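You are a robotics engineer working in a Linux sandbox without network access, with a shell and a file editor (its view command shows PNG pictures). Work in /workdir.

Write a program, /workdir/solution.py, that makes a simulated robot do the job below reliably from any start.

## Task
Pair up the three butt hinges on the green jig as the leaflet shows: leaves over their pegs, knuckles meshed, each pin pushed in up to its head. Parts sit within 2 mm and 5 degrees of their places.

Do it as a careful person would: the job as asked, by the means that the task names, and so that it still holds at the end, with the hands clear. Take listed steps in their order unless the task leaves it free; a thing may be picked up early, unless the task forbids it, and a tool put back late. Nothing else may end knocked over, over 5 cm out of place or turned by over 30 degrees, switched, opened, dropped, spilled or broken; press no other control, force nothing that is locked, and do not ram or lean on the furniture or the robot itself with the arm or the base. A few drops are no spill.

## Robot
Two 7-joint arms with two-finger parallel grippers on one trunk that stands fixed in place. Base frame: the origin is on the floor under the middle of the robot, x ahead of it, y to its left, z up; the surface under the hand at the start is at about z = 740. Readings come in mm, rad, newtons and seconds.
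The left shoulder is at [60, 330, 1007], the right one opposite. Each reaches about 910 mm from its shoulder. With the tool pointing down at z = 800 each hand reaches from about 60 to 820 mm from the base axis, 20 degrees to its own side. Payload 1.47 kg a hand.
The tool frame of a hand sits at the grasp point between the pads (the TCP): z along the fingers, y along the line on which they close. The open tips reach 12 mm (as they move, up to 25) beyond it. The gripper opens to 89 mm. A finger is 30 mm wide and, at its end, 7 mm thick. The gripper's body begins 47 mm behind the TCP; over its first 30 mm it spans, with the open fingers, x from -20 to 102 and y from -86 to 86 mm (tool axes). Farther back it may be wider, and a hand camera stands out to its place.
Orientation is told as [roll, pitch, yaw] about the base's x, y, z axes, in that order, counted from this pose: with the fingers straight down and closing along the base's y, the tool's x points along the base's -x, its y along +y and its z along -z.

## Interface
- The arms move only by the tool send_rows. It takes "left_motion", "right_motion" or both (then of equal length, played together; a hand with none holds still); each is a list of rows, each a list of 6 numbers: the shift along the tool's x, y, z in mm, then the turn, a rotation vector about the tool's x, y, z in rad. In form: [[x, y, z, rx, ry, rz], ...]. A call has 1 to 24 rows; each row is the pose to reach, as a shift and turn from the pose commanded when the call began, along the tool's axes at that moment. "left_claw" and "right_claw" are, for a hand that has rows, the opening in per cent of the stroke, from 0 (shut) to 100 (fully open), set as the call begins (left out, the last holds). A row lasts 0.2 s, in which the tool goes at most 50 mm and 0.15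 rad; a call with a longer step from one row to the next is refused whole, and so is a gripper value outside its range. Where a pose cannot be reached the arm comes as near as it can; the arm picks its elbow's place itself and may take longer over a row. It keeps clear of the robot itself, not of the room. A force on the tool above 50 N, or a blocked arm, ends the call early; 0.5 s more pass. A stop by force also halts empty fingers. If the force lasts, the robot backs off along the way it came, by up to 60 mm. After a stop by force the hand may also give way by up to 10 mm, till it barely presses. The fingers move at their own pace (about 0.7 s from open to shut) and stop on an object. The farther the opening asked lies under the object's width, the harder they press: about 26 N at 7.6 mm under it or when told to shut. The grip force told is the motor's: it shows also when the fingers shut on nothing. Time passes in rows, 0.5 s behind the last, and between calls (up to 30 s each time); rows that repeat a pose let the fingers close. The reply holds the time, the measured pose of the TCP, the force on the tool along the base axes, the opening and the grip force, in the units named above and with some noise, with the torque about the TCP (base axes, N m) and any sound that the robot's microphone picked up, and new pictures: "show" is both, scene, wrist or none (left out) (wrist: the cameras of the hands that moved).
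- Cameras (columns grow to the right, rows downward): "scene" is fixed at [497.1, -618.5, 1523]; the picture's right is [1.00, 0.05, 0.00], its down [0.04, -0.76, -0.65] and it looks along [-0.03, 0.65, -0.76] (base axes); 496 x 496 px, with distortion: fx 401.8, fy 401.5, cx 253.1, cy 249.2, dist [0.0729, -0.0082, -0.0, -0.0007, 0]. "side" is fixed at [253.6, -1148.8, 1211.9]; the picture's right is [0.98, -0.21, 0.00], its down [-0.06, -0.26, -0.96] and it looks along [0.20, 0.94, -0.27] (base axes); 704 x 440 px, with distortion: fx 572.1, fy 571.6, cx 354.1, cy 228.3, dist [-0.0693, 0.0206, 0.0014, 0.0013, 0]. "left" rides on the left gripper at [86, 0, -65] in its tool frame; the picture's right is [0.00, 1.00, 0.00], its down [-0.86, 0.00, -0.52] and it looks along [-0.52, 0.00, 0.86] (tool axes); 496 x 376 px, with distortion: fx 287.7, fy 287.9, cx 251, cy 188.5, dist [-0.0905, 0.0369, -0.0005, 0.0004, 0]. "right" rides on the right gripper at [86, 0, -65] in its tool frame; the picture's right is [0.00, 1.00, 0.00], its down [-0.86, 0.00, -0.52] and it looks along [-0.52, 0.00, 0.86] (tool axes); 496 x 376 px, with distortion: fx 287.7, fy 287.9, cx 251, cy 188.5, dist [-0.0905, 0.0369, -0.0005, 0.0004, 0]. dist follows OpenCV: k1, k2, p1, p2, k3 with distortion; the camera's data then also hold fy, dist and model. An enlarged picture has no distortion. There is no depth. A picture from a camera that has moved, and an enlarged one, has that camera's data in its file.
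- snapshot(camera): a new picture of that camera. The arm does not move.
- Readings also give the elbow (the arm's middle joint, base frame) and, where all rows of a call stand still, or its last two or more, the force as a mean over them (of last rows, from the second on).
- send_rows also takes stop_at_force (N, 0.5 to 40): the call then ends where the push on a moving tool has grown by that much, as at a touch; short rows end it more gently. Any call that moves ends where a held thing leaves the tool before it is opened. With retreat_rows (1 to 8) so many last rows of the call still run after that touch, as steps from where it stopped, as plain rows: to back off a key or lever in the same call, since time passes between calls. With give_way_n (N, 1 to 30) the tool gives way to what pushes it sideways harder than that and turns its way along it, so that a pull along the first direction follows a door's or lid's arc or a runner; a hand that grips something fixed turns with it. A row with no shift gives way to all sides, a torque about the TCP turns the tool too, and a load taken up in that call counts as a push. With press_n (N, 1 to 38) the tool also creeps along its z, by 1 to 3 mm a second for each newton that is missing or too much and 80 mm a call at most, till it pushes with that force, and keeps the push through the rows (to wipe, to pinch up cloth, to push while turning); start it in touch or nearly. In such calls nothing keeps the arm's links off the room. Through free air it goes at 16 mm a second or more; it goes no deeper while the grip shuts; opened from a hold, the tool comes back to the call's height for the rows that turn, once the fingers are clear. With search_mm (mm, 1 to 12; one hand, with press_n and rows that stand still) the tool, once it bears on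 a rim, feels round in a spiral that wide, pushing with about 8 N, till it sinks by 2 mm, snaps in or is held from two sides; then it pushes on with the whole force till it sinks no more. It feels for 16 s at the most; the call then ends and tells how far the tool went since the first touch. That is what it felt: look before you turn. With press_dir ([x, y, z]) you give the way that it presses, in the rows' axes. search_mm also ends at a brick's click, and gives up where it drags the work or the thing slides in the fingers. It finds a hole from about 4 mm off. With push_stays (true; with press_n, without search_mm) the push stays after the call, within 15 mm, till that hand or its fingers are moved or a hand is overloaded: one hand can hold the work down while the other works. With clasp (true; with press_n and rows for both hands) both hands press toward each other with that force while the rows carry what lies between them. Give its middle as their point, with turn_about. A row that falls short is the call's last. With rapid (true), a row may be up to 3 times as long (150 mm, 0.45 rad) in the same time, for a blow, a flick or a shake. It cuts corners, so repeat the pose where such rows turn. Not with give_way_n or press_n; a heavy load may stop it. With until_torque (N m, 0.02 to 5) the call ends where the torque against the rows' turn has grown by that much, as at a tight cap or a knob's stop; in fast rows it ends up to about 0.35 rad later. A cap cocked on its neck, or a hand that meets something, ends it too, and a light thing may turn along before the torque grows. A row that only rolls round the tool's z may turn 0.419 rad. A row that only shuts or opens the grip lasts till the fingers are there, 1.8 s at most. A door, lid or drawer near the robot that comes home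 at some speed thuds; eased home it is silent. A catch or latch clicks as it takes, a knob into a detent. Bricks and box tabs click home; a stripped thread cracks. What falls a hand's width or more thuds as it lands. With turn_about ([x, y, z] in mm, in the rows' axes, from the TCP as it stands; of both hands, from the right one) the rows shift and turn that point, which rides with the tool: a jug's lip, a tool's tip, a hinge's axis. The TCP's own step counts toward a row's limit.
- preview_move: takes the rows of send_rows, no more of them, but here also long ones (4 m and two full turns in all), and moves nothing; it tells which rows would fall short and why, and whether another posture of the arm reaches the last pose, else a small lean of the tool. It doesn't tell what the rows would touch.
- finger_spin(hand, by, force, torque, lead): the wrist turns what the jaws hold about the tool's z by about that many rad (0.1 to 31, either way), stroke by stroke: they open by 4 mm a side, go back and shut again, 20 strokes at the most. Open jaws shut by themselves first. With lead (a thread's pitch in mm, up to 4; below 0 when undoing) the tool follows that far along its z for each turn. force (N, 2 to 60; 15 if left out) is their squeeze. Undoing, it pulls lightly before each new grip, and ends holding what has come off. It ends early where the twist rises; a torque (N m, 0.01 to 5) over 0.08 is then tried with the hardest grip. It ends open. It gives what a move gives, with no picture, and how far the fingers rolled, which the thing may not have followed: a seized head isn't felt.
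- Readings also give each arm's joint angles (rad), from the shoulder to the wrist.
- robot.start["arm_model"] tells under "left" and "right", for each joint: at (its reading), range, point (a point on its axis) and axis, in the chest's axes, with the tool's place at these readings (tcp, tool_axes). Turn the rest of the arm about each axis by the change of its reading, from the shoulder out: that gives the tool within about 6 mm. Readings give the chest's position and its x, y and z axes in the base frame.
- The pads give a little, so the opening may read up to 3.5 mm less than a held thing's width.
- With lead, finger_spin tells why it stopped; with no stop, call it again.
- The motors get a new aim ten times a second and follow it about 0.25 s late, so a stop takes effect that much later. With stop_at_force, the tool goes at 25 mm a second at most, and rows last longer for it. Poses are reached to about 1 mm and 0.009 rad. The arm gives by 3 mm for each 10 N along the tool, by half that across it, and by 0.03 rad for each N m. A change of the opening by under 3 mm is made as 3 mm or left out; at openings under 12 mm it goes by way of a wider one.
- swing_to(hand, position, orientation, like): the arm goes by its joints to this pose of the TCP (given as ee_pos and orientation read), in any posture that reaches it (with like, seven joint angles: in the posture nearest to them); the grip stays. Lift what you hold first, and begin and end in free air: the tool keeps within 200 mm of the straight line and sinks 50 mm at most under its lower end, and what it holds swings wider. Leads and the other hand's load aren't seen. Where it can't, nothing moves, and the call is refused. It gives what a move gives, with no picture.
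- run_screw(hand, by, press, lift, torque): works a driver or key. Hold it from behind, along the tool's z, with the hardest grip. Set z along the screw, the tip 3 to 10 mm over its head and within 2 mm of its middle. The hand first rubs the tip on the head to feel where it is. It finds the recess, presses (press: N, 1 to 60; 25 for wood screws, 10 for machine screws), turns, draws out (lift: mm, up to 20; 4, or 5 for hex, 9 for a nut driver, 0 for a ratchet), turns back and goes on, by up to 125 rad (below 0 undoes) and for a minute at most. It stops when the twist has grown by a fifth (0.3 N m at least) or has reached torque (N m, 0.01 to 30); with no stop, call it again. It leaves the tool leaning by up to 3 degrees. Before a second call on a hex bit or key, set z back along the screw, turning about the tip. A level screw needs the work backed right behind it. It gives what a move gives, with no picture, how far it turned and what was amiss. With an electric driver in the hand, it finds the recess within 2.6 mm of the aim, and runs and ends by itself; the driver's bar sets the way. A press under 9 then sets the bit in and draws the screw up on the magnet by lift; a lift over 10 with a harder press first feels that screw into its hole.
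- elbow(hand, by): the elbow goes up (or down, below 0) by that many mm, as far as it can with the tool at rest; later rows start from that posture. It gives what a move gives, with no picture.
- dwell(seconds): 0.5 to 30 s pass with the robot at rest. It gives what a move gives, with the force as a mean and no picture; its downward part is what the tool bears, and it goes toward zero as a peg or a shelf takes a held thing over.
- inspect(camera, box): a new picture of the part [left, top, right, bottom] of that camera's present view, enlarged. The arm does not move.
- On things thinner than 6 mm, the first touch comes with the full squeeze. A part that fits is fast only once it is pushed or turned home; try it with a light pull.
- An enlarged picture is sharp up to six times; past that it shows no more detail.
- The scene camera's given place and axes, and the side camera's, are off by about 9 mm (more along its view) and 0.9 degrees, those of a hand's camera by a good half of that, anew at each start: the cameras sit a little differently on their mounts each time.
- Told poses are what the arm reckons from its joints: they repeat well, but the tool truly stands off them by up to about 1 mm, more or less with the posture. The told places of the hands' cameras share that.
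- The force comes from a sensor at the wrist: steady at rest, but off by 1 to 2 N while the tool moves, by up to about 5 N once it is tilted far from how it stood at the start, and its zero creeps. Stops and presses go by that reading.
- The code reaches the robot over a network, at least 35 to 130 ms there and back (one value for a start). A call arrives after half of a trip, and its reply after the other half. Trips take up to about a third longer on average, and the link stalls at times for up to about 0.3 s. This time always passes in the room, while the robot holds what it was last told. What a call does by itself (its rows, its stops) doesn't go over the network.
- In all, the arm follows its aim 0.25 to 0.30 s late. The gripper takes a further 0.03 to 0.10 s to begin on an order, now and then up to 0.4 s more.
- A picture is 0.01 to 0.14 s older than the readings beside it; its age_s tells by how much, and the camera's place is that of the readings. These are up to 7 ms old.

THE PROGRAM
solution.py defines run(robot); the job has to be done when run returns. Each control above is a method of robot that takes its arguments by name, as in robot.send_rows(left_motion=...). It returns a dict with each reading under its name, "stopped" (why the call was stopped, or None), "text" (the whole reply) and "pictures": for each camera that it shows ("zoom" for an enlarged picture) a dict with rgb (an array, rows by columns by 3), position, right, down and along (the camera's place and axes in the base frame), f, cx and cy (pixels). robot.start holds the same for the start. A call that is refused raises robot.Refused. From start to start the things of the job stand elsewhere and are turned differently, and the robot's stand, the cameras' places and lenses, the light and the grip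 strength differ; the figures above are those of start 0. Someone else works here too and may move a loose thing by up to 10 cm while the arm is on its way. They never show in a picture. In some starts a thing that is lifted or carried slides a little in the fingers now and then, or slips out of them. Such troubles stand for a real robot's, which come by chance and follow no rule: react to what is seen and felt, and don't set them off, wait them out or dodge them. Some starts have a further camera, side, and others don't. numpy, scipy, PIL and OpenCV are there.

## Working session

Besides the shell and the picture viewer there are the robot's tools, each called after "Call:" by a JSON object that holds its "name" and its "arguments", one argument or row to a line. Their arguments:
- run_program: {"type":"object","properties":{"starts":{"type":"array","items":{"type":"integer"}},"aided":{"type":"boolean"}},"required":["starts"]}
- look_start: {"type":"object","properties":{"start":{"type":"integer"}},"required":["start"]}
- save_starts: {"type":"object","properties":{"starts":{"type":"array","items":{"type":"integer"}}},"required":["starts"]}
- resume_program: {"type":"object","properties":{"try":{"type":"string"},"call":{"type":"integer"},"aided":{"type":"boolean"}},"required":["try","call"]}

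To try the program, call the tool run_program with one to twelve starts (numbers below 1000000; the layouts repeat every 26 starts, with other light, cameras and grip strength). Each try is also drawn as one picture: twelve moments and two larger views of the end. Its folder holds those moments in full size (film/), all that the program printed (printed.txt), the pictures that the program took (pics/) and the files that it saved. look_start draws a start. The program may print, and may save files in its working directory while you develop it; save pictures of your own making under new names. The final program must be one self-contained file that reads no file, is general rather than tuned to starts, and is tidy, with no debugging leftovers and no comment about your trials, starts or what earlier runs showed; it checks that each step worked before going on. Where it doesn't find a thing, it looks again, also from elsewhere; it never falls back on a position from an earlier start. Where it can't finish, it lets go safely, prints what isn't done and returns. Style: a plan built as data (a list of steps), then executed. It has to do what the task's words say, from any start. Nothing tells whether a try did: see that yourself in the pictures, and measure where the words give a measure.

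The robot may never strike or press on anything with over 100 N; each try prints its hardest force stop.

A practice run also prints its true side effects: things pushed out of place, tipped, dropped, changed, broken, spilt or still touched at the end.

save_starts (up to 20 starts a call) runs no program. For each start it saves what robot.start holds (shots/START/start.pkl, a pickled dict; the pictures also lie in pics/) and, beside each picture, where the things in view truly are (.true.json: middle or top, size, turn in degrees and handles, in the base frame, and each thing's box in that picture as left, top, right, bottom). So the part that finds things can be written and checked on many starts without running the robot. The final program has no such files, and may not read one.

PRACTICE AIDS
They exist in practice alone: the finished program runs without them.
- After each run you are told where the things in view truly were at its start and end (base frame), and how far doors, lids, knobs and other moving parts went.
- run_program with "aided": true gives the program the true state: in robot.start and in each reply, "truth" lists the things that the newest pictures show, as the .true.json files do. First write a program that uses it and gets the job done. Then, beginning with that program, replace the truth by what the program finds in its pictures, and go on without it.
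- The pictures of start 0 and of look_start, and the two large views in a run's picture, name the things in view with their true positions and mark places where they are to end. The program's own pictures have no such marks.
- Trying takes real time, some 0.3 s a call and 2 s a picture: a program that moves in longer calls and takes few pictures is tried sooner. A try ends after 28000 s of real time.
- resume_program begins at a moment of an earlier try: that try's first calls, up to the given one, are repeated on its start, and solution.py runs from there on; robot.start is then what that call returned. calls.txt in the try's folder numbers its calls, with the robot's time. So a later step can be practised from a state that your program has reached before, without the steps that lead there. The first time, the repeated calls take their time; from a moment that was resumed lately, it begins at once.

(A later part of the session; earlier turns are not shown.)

Call:
{"name": "run_program", "arguments": {
  "starts": [18,65,66,67,68,69,70,71,72,73,74,75],
  "aided": true
}}

```text
start 18: the program ran to its end; ended at 603 s after 387 calls; force stops 0; side effects: none; picture: runs/057_start18/film.png
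truly, at the start (base frame, mm): steel three-knuckle leaf middle [498.0, 197.0, 768.0], turned 104.0 degrees; steel two-knuckle leaf middle [523.0, -141.0, 768.0], turned -73.0 degrees; steel button-head pin middle [667.0, -164.0, 765.0], turned -80.0 degrees; brass three-knuckle leaf middle [464.0, 337.0, 768.0], turned 104.0 degrees; brass two-knuckle leaf middle [544.0, -210.0, 768.0], turned -73.0 degrees; brass button-head pin middle [669.0, -215.0, 765.0], turned -80.0 degrees; black three-knuckle leaf middle [481.0, 267.0, 768.0], turned 104.0 degrees; black two-knuckle leaf middle [502.0, -72.0, 768.0], turned -73.0 degrees; black button-head pin middle [672.0, -265.0, 765.0], turned -80.0 degrees; parts board middle [481.0, 267.0, 751.0], turned -76.0 degrees; parts board middle [523.0, -141.0, 751.0], turned -73.0 degrees; pin cradle middle [667.0, -215.0, 752.0], turned -80.0 degrees; grooved roller middle [529.0, -450.0, 748.0], turned -90.0 degrees
truly, at the end (base frame, mm): steel three-knuckle leaf middle [664.0, 204.0, 780.0], turned 90.0 degrees; steel two-knuckle leaf middle [664.0, 172.0, 780.0], turned -90.0 degrees; steel button-head pin middle [658.0, 188.0, 780.0], turned -90.0 degrees; brass three-knuckle leaf middle [658.0, 104.0, 780.0], turned 90.0 degrees; brass two-knuckle leaf middle [658.0, 75.0, 780.0], turned -90.0 degrees; brass button-head pin middle [652.0, 90.0, 780.0], turned -90.0 degrees; black three-knuckle leaf middle [652.0, 5.0, 780.0], turned 91.0 degrees; black two-knuckle leaf middle [652.0, -21.0, 780.0], turned -90.0 degrees; black button-head pin middle [646.0, -8.0, 780.0], turned -90.0 degrees; parts board middle [523.0, -141.0, 751.0], turned -73.0 degrees; parts board middle [481.0, 267.0, 751.0], turned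 -76.0 degrees; grooved roller middle [529.0, -450.0, 748.0], turned -90.0 degrees; pin cradle middle [667.0, -215.0, 752.0], turned -80.0 degrees; grooved roller middle [514.0, -525.0, 748.0], turned -90.0 degrees; grooved roller middle [599.0, -495.0, 748.0], turned -90.0 degrees
Could not push the steel pin in up to its head: it slipped out of the fingers.
Could not push the steel pin in up to its head: it slipped out of the fingers.
All three hinges are paired up.

start 65: the program ran to its end; ended at 543 s after 336 calls; force stops 0; side effects: none; picture: runs/057_start65/film.png
truly, at the start (base frame, mm): steel three-knuckle leaf middle [544.0, 240.0, 768.0], turned 115.0 degrees; steel two-knuckle leaf middle [415.0, -191.0, 768.0], turned -127.0 degrees; steel button-head pin middle [625.0, -200.0, 765.0], turned -71.0 degrees; brass three-knuckle leaf middle [484.0, 371.0, 768.0], turned 115.0 degrees; brass two-knuckle leaf middle [372.0, -248.0, 768.0], turned -127.0 degrees; brass button-head pin middle [635.0, -249.0, 765.0], turned -71.0 degrees; black three-knuckle leaf middle [514.0, 305.0, 768.0], turned 115.0 degrees; black two-knuckle leaf middle [458.0, -133.0, 768.0], turned -127.0 degrees; black button-head pin middle [646.0, -298.0, 765.0], turned -71.0 degrees; parts board middle [415.0, -191.0, 751.0], turned -127.0 degrees; parts board middle [514.0, 305.0, 751.0], turned -65.0 degrees; pin cradle middle [633.0, -249.0, 752.0], turned -71.0 degrees; grooved roller middle [529.0, -500.0, 748.0], turned -90.0 degrees
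truly, at the end (base frame, mm): steel three-knuckle leaf middle [664.0, 154.0, 780.0], turned 90.0 degrees; steel two-knuckle leaf middle [664.0, 122.0, 780.0], turned -90.0 degrees; steel button-head pin middle [658.0, 138.0, 780.0], turned -90.0 degrees; brass three-knuckle leaf middle [658.0, 55.0, 780.0], turned 90.0 degrees; brass two-knuckle leaf middle [658.0, 25.0, 780.0], turned -90.0 degrees; brass button-head pin middle [651.0, 40.0, 780.0], turned -90.0 degrees; black three-knuckle leaf middle [652.0, -45.0, 780.0], turned 90.0 degrees; black two-knuckle leaf middle [652.0, -71.0, 780.0], turned -90.0 degrees; black button-head pin middle [645.0, -58.0, 780.0], turned -90.0 degrees; parts board middle [415.0, -191.0, 751.0], turned -127.0 degrees; parts board middle [514.0, 305.0, 751.0], turned -65.0 degrees; grooved roller middle [529.0, -500.0, 748.0], turned -90.0 degrees; pin cradle middle [633.0, -249.0, 752.0], turned -71.0 degrees; grooved roller middle [514.0, -575.0, 748.0], turned -90.0 degrees; grooved roller middle [599.0, -545.0, 748.0], turned -90.0 degrees
All three hinges are paired up.

start 66: the program ran to its end; ended at 638 s after 383 calls; force stops 0; side effects: none; picture: runs/057_start66/film.png
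truly, at the start (base frame, mm): steel three-knuckle leaf middle [686.0, 352.0, 768.0], turned 113.0 degrees; steel two-knuckle leaf middle [530.0, -68.0, 768.0], turned -58.0 degrees; steel button-head pin middle [713.0, -157.0, 765.0], turned -80.0 degrees; brass three-knuckle leaf middle [630.0, 485.0, 768.0], turned 113.0 degrees; brass two-knuckle leaf middle [568.0, -129.0, 768.0], turned -58.0 degrees; brass button-head pin middle [715.0, -207.0, 765.0], turned -80.0 degrees; black three-knuckle leaf middle [658.0, 419.0, 768.0], turned 113.0 degrees; black two-knuckle leaf middle [492.0, -7.0, 768.0], turned -58.0 degrees; black button-head pin middle [718.0, -258.0, 765.0], turned -80.0 degrees; parts board middle [530.0, -68.0, 751.0], turned -58.0 degrees; pin cradle middle [713.0, -207.0, 752.0], turned -80.0 degrees
truly, at the end (base frame, mm): steel three-knuckle leaf middle [664.0, 204.0, 780.0], turned 90.0 degrees; steel two-knuckle leaf middle [664.0, 172.0, 780.0], turned -90.0 degrees; steel button-head pin middle [658.0, 188.0, 780.0], turned -90.0 degrees; brass three-knuckle leaf middle [658.0, 104.0, 780.0], turned 90.0 degrees; brass two-knuckle leaf middle [658.0, 75.0, 780.0], turned -90.0 degrees; brass button-head pin middle [651.0, 90.0, 780.0], turned -90.0 degrees; black three-knuckle leaf middle [652.0, 5.0, 780.0], turned 91.0 degrees; black two-knuckle leaf middle [652.0, -21.0, 780.0], turned -90.0 degrees; black button-head pin middle [646.0, -8.0, 780.0], turned -90.0 degrees; parts board middle [530.0, -68.0, 751.0], turned -58.0 degrees; grooved roller middle [529.0, -450.0, 748.0], turned -90.0 degrees; parts board middle [658.0, 419.0, 751.0], turned -67.0 degrees; grooved roller middle [514.0, -525.0, 748.0], turned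 -90.0 degrees; grooved roller middle [599.0, -495.0, 748.0], turned -90.0 degrees; pin cradle middle [713.0, -207.0, 752.0], turned -80.0 degrees
Could not lay the steel three-knuckle leaf over its pegs: it slipped out of the fingers.
All three hinges are paired up.

start 67: the program ran to its end; ended at 512 s after 333 calls; force stops 0; side effects: none; picture: runs/057_start67/film.png
truly, at the start (base frame, mm): steel three-knuckle leaf middle [619.0, 339.0, 768.0], turned 119.0 degrees; steel two-knuckle leaf middle [540.0, -198.0, 768.0], turned -111.0 degrees; steel button-head pin middle [698.0, -121.0, 765.0], turned -91.0 degrees; brass three-knuckle leaf middle [548.0, 465.0, 768.0], turned 119.0 degrees; brass two-knuckle leaf middle [514.0, -265.0, 768.0], turned -111.0 degrees; brass button-head pin middle [691.0, -171.0, 765.0], turned -91.0 degrees; black three-knuckle leaf middle [583.0, 402.0, 768.0], turned 119.0 degrees; black two-knuckle leaf middle [566.0, -131.0, 768.0], turned -111.0 degrees; black button-head pin middle [684.0, -220.0, 765.0], turned -91.0 degrees; parts board middle [540.0, -198.0, 751.0], turned -111.0 degrees; pin cradle middle [689.0, -170.0, 752.0], turned -91.0 degrees; parts board middle [583.0, 402.0, 751.0], turned -61.0 degrees; grooved roller middle [579.0, -450.0, 748.0], turned -90.0 degrees
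truly, at the end (base frame, mm): steel three-knuckle leaf middle [714.0, 204.0, 780.0], turned 90.0 degrees; steel two-knuckle leaf middle [714.0, 172.0, 780.0], turned -90.0 degrees; steel button-head pin middle [708.0, 188.0, 780.0], turned -90.0 degrees; brass three-knuckle leaf middle [708.0, 104.0, 780.0], turned 90.0 degrees; brass two-knuckle leaf middle [708.0, 75.0, 780.0], turned -90.0 degrees; brass button-head pin middle [702.0, 90.0, 780.0], turned -90.0 degrees; black three-knuckle leaf middle [702.0, 5.0, 780.0], turned 90.0 degrees; black two-knuckle leaf middle [702.0, -21.0, 780.0], turned -90.0 degrees; black button-head pin middle [696.0, -8.0, 780.0], turned -90.0 degrees; parts board middle [540.0, -198.0, 751.0], turned -111.0 degrees; parts board middle [583.0, 402.0, 751.0], turned -61.0 degrees; grooved roller middle [579.0, -450.0, 748.0], turned -90.0 degrees; pin cradle middle [689.0, -170.0, 752.0], turned -91.0 degrees; grooved roller middle [564.0, -525.0, 748.0], turned -90.0 degrees
All three hinges are paired up.

start 68: the program ran to its end; ended at 519 s after 336 calls; force stops 0; side effects: none; picture: runs/057_start68/film.png
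truly, at the start (base frame, mm): steel three-knuckle leaf middle [494.0, 239.0, 768.0], turned 94.0 degrees; steel two-knuckle leaf middle [503.0, -38.0, 768.0], turned -98.0 degrees; steel button-head pin middle [648.0, -56.0, 765.0], turned -92.0 degrees; brass three-knuckle leaf middle [483.0, 383.0, 768.0], turned 94.0 degrees; brass two-knuckle leaf middle [493.0, -109.0, 768.0], turned -98.0 degrees; brass button-head pin middle [640.0, -106.0, 765.0], turned -92.0 degrees; black three-knuckle leaf middle [488.0, 311.0, 768.0], turned 94.0 degrees; black two-knuckle leaf middle [512.0, 33.0, 768.0], turned -98.0 degrees; black button-head pin middle [632.0, -155.0, 765.0], turned -92.0 degrees; parts board middle [488.0, 311.0, 751.0], turned -86.0 degrees; parts board middle [503.0, -38.0, 751.0], turned -98.0 degrees; pin cradle middle [638.0, -105.0, 752.0], turned -92.0 degrees; grooved roller middle [529.0, -400.0, 748.0], turned -90.0 degrees; grooved roller middle [599.0, -445.0, 748.0], turned -90.0 degrees; grooved roller middle [514.0, -475.0, 748.0], turned -90.0 degrees
truly, at the end (base frame, mm): steel three-knuckle leaf middle [664.0, 254.0, 780.0], turned 90.0 degrees; steel two-knuckle leaf middle [664.0, 222.0, 780.0], turned -90.0 degrees; steel button-head pin middle [658.0, 238.0, 780.0], turned -90.0 degrees; brass three-knuckle leaf middle [658.0, 154.0, 780.0], turned 90.0 degrees; brass two-knuckle leaf middle [658.0, 125.0, 780.0], turned -90.0 degrees; brass button-head pin middle [652.0, 140.0, 780.0], turned -90.0 degrees; black three-knuckle leaf middle [652.0, 55.0, 780.0], turned 90.0 degrees; black two-knuckle leaf middle [652.0, 29.0, 780.0], turned -90.0 degrees; black button-head pin middle [645.0, 42.0, 780.0], turned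 -90.0 degrees; parts board middle [488.0, 311.0, 751.0], turned -86.0 degrees; parts board middle [503.0, -38.0, 751.0], turned -98.0 degrees; grooved roller middle [529.0, -400.0, 748.0], turned -90.0 degrees; pin cradle middle [638.0, -105.0, 752.0], turned -92.0 degrees; grooved roller middle [514.0, -475.0, 748.0], turned -90.0 degrees; grooved roller middle [599.0, -445.0, 748.0], turned -90.0 degrees
All three hinges are paired up.

start 69: the program ran to its end; ended at 559 s after 333 calls; force stops 0; side effects: none; picture: runs/057_start69/film.png
truly, at the start (base frame, mm): steel three-knuckle leaf middle [664.0, 249.0, 768.0], turned 118.0 degrees; steel two-knuckle leaf middle [603.0, -224.0, 768.0], turned -87.0 degrees; steel button-head pin middle [730.0, -213.0, 765.0], turned -91.0 degrees; brass three-knuckle leaf middle [597.0, 376.0, 768.0], turned 118.0 degrees; brass two-knuckle leaf middle [606.0, -296.0, 768.0], turned -87.0 degrees; brass button-head pin middle [723.0, -263.0, 765.0], turned -91.0 degrees; black three-knuckle leaf middle [631.0, 312.0, 768.0], turned 118.0 degrees; black two-knuckle leaf middle [599.0, -152.0, 768.0], turned -87.0 degrees; black button-head pin middle [715.0, -313.0, 765.0], turned -91.0 degrees; parts board middle [603.0, -224.0, 751.0], turned -87.0 degrees; pin cradle middle [720.0, -262.0, 752.0], turned -91.0 degrees
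truly, at the end (base frame, mm): steel three-knuckle leaf middle [714.0, 104.0, 780.0], turned 90.0 degrees; steel two-knuckle leaf middle [714.0, 72.0, 780.0], turned -90.0 degrees; steel button-head pin middle [707.0, 88.0, 780.0], turned -90.0 degrees; brass three-knuckle leaf middle [708.0, 5.0, 780.0], turned 90.0 degrees; brass two-knuckle leaf middle [708.0, -24.0, 780.0], turned -90.0 degrees; brass button-head pin middle [701.0, -10.0, 780.0], turned -90.0 degrees; black three-knuckle leaf middle [702.0, -95.0, 780.0], turned 91.0 degrees; black two-knuckle leaf middle [702.0, -121.0, 780.0], turned -90.0 degrees; black button-head pin middle [696.0, -108.0, 780.0], turned -89.0 degrees; parts board middle [631.0, 312.0, 751.0], turned -62.0 degrees; parts board middle [603.0, -224.0, 751.0], turned -87.0 degrees; grooved roller middle [579.0, -550.0, 748.0], turned -90.0 degrees; grooved roller middle [564.0, -625.0, 748.0], turned -90.0 degrees
All three hinges are paired up.

start 70: the program ran to its end; ended at 549 s after 357 calls; force stops 0; side effects: none; picture: runs/057_start70/film.png
truly, at the start (base frame, mm): steel three-knuckle leaf middle [498.0, 197.0, 768.0], turned 104.0 degrees; steel two-knuckle leaf middle [523.0, -141.0, 768.0], turned -73.0 degrees; steel button-head pin middle [667.0, -164.0, 765.0], turned -80.0 degrees; brass three-knuckle leaf middle [464.0, 337.0, 768.0], turned 104.0 degrees; brass two-knuckle leaf middle [544.0, -210.0, 768.0], turned -73.0 degrees; brass button-head pin middle [669.0, -215.0, 765.0], turned -80.0 degrees; black three-knuckle leaf middle [481.0, 267.0, 768.0], turned 104.0 degrees; black two-knuckle leaf middle [502.0, -72.0, 768.0], turned -73.0 degrees; black button-head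 pin middle [672.0, -265.0, 765.0], turned -80.0 degrees; parts board middle [481.0, 267.0, 751.0], turned -76.0 degrees; parts board middle [523.0, -141.0, 751.0], turned -73.0 degrees; pin cradle middle [667.0, -215.0, 752.0], turned -80.0 degrees; grooved roller middle [529.0, -450.0, 748.0], turned -90.0 degrees
truly, at the end (base frame, mm): steel three-knuckle leaf middle [664.0, 204.0, 780.0], turned 90.0 degrees; steel two-knuckle leaf middle [664.0, 172.0, 780.0], turned -90.0 degrees; steel button-head pin middle [658.0, 188.0, 780.0], turned -90.0 degrees; brass three-knuckle leaf middle [658.0, 104.0, 780.0], turned 90.0 degrees; brass two-knuckle leaf middle [658.0, 75.0, 780.0], turned -90.0 degrees; brass button-head pin middle [651.0, 90.0, 780.0], turned -90.0 degrees; black three-knuckle leaf middle [652.0, 5.0, 780.0], turned 91.0 degrees; black two-knuckle leaf middle [652.0, -21.0, 780.0], turned -90.0 degrees; black button-head pin middle [646.0, -8.0, 780.0], turned -90.0 degrees; parts board middle [523.0, -141.0, 751.0], turned -73.0 degrees; parts board middle [481.0, 267.0, 751.0], turned -76.0 degrees; grooved roller middle [529.0, -450.0, 748.0], turned -90.0 degrees; pin cradle middle [667.0, -215.0, 752.0], turned -80.0 degrees; grooved roller middle [514.0, -525.0, 748.0], turned -90.0 degrees; grooved roller middle [599.0, -495.0, 748.0], turned -90.0 degrees
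Could not lay the brass three-knuckle leaf over its pegs: it slipped out of the fingers.
All three hinges are paired up.

start 71: the program ran to its end; ended at 638 s after 366 calls; force stops 0; side effects: none; picture: runs/057_start71/film.png
truly, at the start (base frame, mm): steel three-knuckle leaf middle [585.0, 250.0, 768.0], turned 51.0 degrees; steel two-knuckle leaf middle [592.0, -207.0, 768.0], turned -77.0 degrees; steel button-head pin middle [740.0, -197.0, 765.0], turned -75.0 degrees; brass three-knuckle leaf middle [675.0, 362.0, 768.0], turned 51.0 degrees; brass two-knuckle leaf middle [609.0, -277.0, 768.0], turned -77.0 degrees; brass button-head pin middle [747.0, -247.0, 765.0], turned -75.0 degrees; black three-knuckle leaf middle [630.0, 306.0, 768.0], turned 51.0 degrees; black two-knuckle leaf middle [575.0, -137.0, 768.0], turned -77.0 degrees; black button-head pin middle [754.0, -297.0, 765.0], turned -75.0 degrees; parts board middle [592.0, -207.0, 751.0], turned -77.0 degrees; parts board middle [630.0, 306.0, 751.0], turned -129.0 degrees
truly, at the end (base frame, mm): steel three-knuckle leaf middle [764.0, 154.0, 780.0], turned 90.0 degrees; steel two-knuckle leaf middle [764.0, 122.0, 780.0], turned -90.0 degrees; steel button-head pin middle [757.0, 138.0, 780.0], turned -90.0 degrees; brass three-knuckle leaf middle [758.0, 54.0, 780.0], turned 90.0 degrees; brass two-knuckle leaf middle [758.0, 25.0, 780.0], turned -90.0 degrees; brass button-head pin middle [752.0, 40.0, 780.0], turned -90.0 degrees; black three-knuckle leaf middle [752.0, -45.0, 780.0], turned 90.0 degrees; black two-knuckle leaf middle [752.0, -71.0, 780.0], turned -90.0 degrees; black button-head pin middle [745.0, -58.0, 780.0], turned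 -90.0 degrees; parts board middle [592.0, -207.0, 751.0], turned -77.0 degrees; parts board middle [630.0, 306.0, 751.0], turned -129.0 degrees; grooved roller middle [629.0, -500.0, 748.0], turned -90.0 degrees
Could not push the brass pin in up to its head: it slipped out of the fingers.
All three hinges are paired up.

start 72: the program ran to its end; ended at 544 s after 336 calls; force stops 0; side effects: none; picture: runs/057_start72/film.png
truly, at the start (base frame, mm): steel three-knuckle leaf middle [589.0, 164.0, 768.0], turned 86.0 degrees; steel two-knuckle leaf middle [602.0, -176.0, 768.0], turned -76.0 degrees; steel button-head pin middle [764.0, -267.0, 765.0], turned -99.0 degrees; brass three-knuckle leaf middle [600.0, 308.0, 768.0], turned 86.0 degrees; brass two-knuckle leaf middle [619.0, -246.0, 768.0], turned -76.0 degrees; brass button-head pin middle [750.0, -315.0, 765.0], turned -99.0 degrees; black three-knuckle leaf middle [595.0, 236.0, 768.0], turned 86.0 degrees; black two-knuckle leaf middle [585.0, -106.0, 768.0], turned -76.0 degrees; black button-head pin middle [736.0, -363.0, 765.0], turned -99.0 degrees; parts board middle [595.0, 236.0, 751.0], turned -94.0 degrees; parts board middle [602.0, -176.0, 751.0], turned -76.0 degrees
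truly, at the end (base frame, mm): steel three-knuckle leaf middle [764.0, 104.0, 780.0], turned 90.0 degrees; steel two-knuckle leaf middle [764.0, 72.0, 780.0], turned -90.0 degrees; steel button-head pin middle [758.0, 88.0, 780.0], turned -90.0 degrees; brass three-knuckle leaf middle [758.0, 5.0, 780.0], turned 90.0 degrees; brass two-knuckle leaf middle [758.0, -24.0, 780.0], turned -90.0 degrees; brass button-head pin middle [751.0, -10.0, 780.0], turned -90.0 degrees; black three-knuckle leaf middle [752.0, -95.0, 780.0], turned 90.0 degrees; black two-knuckle leaf middle [752.0, -121.0, 780.0], turned -90.0 degrees; black button-head pin middle [745.0, -108.0, 780.0], turned -90.0 degrees; parts board middle [595.0, 236.0, 751.0], turned -94.0 degrees; parts board middle [602.0, -176.0, 751.0], turned -76.0 degrees; grooved roller middle [629.0, -550.0, 748.0], turned -90.0 degrees
All three hinges are paired up.

start 73: the program ran to its end; ended at 579 s after 364 calls; force stops 0; side effects: none; picture: runs/057_start73/film.png
truly, at the start (base frame, mm): steel three-knuckle leaf middle [435.0, 177.0, 768.0], turned 51.0 degrees; steel two-knuckle leaf middle [497.0, -168.0, 768.0], turned -60.0 degrees; steel button-head pin middle [690.0, -184.0, 765.0], turned -110.0 degrees; brass three-knuckle leaf middle [525.0, 290.0, 768.0], turned 51.0 degrees; brass two-knuckle leaf middle [533.0, -231.0, 768.0], turned -60.0 degrees; brass button-head pin middle [667.0, -229.0, 765.0], turned -110.0 degrees; black three-knuckle leaf middle [480.0, 234.0, 768.0], turned 51.0 degrees; black two-knuckle leaf middle [461.0, -106.0, 768.0], turned -60.0 degrees; black button-head pin middle [644.0, -274.0, 765.0], turned -110.0 degrees; parts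 board middle [497.0, -168.0, 751.0], turned -60.0 degrees; parts board middle [480.0, 234.0, 751.0], turned -129.0 degrees; pin cradle middle [666.0, -228.0, 752.0], turned -110.0 degrees; grooved roller middle [579.0, -500.0, 748.0], turned -90.0 degrees
truly, at the end (base frame, mm): steel three-knuckle leaf middle [714.0, 154.0, 780.0], turned 90.0 degrees; steel two-knuckle leaf middle [714.0, 122.0, 780.0], turned -90.0 degrees; steel button-head pin middle [708.0, 138.0, 780.0], turned -90.0 degrees; brass three-knuckle leaf middle [708.0, 55.0, 780.0], turned 90.0 degrees; brass two-knuckle leaf middle [708.0, 26.0, 780.0], turned -90.0 degrees; brass button-head pin middle [701.0, 40.0, 780.0], turned -90.0 degrees; black three-knuckle leaf middle [702.0, -45.0, 780.0], turned 90.0 degrees; black two-knuckle leaf middle [702.0, -71.0, 780.0], turned -90.0 degrees; black button-head pin middle [695.0, -58.0, 780.0], turned -90.0 degrees; parts board middle [497.0, -168.0, 751.0], turned -60.0 degrees; parts board middle [480.0, 234.0, 751.0], turned -129.0 degrees; grooved roller middle [579.0, -500.0, 748.0], turned -90.0 degrees; pin cradle middle [665.0, -228.0, 752.0], turned -110.0 degrees; grooved roller middle [564.0, -575.0, 748.0], turned -90.0 degrees
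Could not lay the brass three-knuckle leaf over its pegs: it slipped out of the fingers.
All three hinges are paired up.

start 74: the program ran to its end; ended at 545 s after 333 calls; force stops 0; side effects: none; picture: runs/057_start74/film.png
truly, at the start (base frame, mm): steel three-knuckle leaf middle [611.0, 244.0, 768.0], turned 52.0 degrees; steel two-knuckle leaf middle [560.0, -162.0, 768.0], turned -101.0 degrees; steel button-head pin middle [770.0, -214.0, 765.0], turned -103.0 degrees; brass three-knuckle leaf middle [699.0, 357.0, 768.0], turned 52.0 degrees; brass two-knuckle leaf middle [547.0, -233.0, 768.0], turned -101.0 degrees; brass button-head pin middle [753.0, -262.0, 765.0], turned -103.0 degrees; black three-knuckle leaf middle [655.0, 300.0, 768.0], turned 52.0 degrees; black two-knuckle leaf middle [574.0, -92.0, 768.0], turned -101.0 degrees; black button-head pin middle [736.0, -309.0, 765.0], turned -103.0 degrees; parts board middle [560.0, -162.0, 751.0], turned -101.0 degrees
truly, at the end (base frame, mm): steel three-knuckle leaf middle [764.0, 154.0, 780.0], turned 90.0 degrees; steel two-knuckle leaf middle [764.0, 122.0, 780.0], turned -90.0 degrees; steel button-head pin middle [757.0, 138.0, 780.0], turned -90.0 degrees; brass three-knuckle leaf middle [758.0, 55.0, 780.0], turned 90.0 degrees; brass two-knuckle leaf middle [758.0, 25.0, 780.0], turned -90.0 degrees; brass button-head pin middle [751.0, 40.0, 780.0], turned -90.0 degrees; black three-knuckle leaf middle [752.0, -45.0, 780.0], turned 90.0 degrees; black two-knuckle leaf middle [752.0, -71.0, 780.0], turned -90.0 degrees; black button-head pin middle [745.0, -58.0, 780.0], turned -90.0 degrees; parts board middle [560.0, -162.0, 751.0],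 turned -101.0 degrees; parts board middle [655.0, 300.0, 751.0], turned -128.0 degrees; grooved roller middle [629.0, -500.0, 748.0], turned -90.0 degrees
All three hinges are paired up.

start 75: the program ran to its end; ended at 540 s after 336 calls; force stops 0; side effects: none; picture: runs/057_start75/film.png
truly, at the start (base frame, mm): steel three-knuckle leaf middle [591.0, 254.0, 768.0], turned 108.0 degrees; steel two-knuckle leaf middle [505.0, -111.0, 768.0], turned -72.0 degrees; steel button-head pin middle [691.0, -219.0, 765.0], turned -67.0 degrees; brass three-knuckle leaf middle [548.0, 391.0, 768.0], turned 108.0 degrees; brass two-knuckle leaf middle [527.0, -180.0, 768.0], turned -72.0 degrees; brass button-head pin middle [705.0, -267.0, 765.0], turned -67.0 degrees; black three-knuckle leaf middle [569.0, 323.0, 768.0], turned 108.0 degrees; black two-knuckle leaf middle [483.0, -43.0, 768.0], turned -72.0 degrees; black button-head pin middle [719.0, -316.0, 765.0], turned -67.0 degrees; grooved roller middle [514.0, -575.0, 748.0], turned -90.0 degrees; grooved roller middle [519.0, -650.0, 748.0], turned -90.0 degrees; brass wire guide middle [509.0, -735.0, 756.0], turned -90.0 degrees; grooved roller middle [529.0, -500.0, 748.0], turned -90.0 degrees; grooved roller middle [604.0, -625.0, 748.0], turned -90.0 degrees; grooved roller middle [599.0, -545.0, 748.0], turned -90.0 degrees; brass wire guide middle [509.0, -830.0, 756.0], turned -90.0 degrees
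truly, at the end (base frame, mm): steel three-knuckle leaf middle [664.0, 154.0, 780.0], turned 90.0 degrees; steel two-knuckle leaf middle [664.0, 122.0, 780.0], turned -90.0 degrees; steel button-head pin middle [658.0, 138.0, 780.0], turned -90.0 degrees; brass three-knuckle leaf middle [658.0, 54.0, 780.0], turned 90.0 degrees; brass two-knuckle leaf middle [658.0, 25.0, 780.0], turned -90.0 degrees; brass button-head pin middle [652.0, 40.0, 780.0], turned -90.0 degrees; black three-knuckle leaf middle [652.0, -45.0, 780.0], turned 91.0 degrees; black two-knuckle leaf middle [652.0, -71.0, 780.0], turned -90.0 degrees; black button-head pin middle [646.0, -58.0, 780.0], turned -90.0 degrees; parts board middle [569.0, 323.0, 751.0], turned -72.0 degrees; parts board middle [505.0, -111.0, 751.0], turned -72.0 degrees; grooved roller middle [529.0, -500.0, 748.0], turned -90.0 degrees; grooved roller middle [514.0, -575.0, 748.0], turned -90.0 degrees; pin cradle middle [703.0, -268.0, 752.0], turned -67.0 degrees; grooved roller middle [599.0, -545.0, 748.0], turned -90.0 degrees
All three hinges are paired up.
```

```bash
cd /workdir && cat mk.sh && ./mk.sh && wc -l solution.py && python3 -m py_compile solution.py && grep -n "truth\|open(\|pickle\|imwrite\|\.save(" solution.py; tail -40 solution.py
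```

```text
#!/bin/bash
cd /workdir; cat src/[a-h]_*.py > core.py; cat core.py "$@" > solution.py
1676 solution.py
@dataclass(frozen=True)
class Step:
    title: str
    action: callable
    subjects: tuple = ()
    part: Part = None       # the step counts as done only while this part stays in place
    tries: int = 3


def hinge_steps(hinge):
    pin = Part(hinge, 0)
    return ([Step(f"lay the {leaf} over its pegs", Job.lay_leaf, (leaf,), leaf, 8) for leaf in hinge.leaves]
            + [Step(f"push the {pin} in up to its head", Job.insert_pin, (pin,), pin, 8)])


PLAN = ([Step("find the jig", Job.find_jig),
         Step("calibrate the right camera", Job.calibrate, (-1,)),
         Step("look over the parts on the right", Job.take_stock, (-1,)),
         Step("calibrate the left camera", Job.calibrate, (1,)),
         Step("look over the parts on the left", Job.take_stock, (1,))]
        + [step for hinge in HINGES for step in hinge_steps(hinge)]
        + [Step(f"inspect the {hinge.finish} hinge", Job.inspect, (hinge,)) for hinge in HINGES[:-1]])


def run(robot):
    job, done, tries = Job(robot), set(), Counter()

    def open_steps():
        return [step for step in PLAN if not (step.part in job.bench.seated if step.part else step in done)]

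    while (steps := open_steps()) and tries[steps[0]] < steps[0].tries:
        step = steps[0]
        tries[step] += 1
        try:
            step.action(job, *step.subjects)
            done.add(step)
        except Exception as setback:        # whatever went wrong, the step is tried anew or the hands let go
            print(f"Could not {step.title}: {setback}.")
    job.let_go()
    print("Not done: " + "; ".join(step.title for step in steps) if steps else "All three hinges are paired up.")
```

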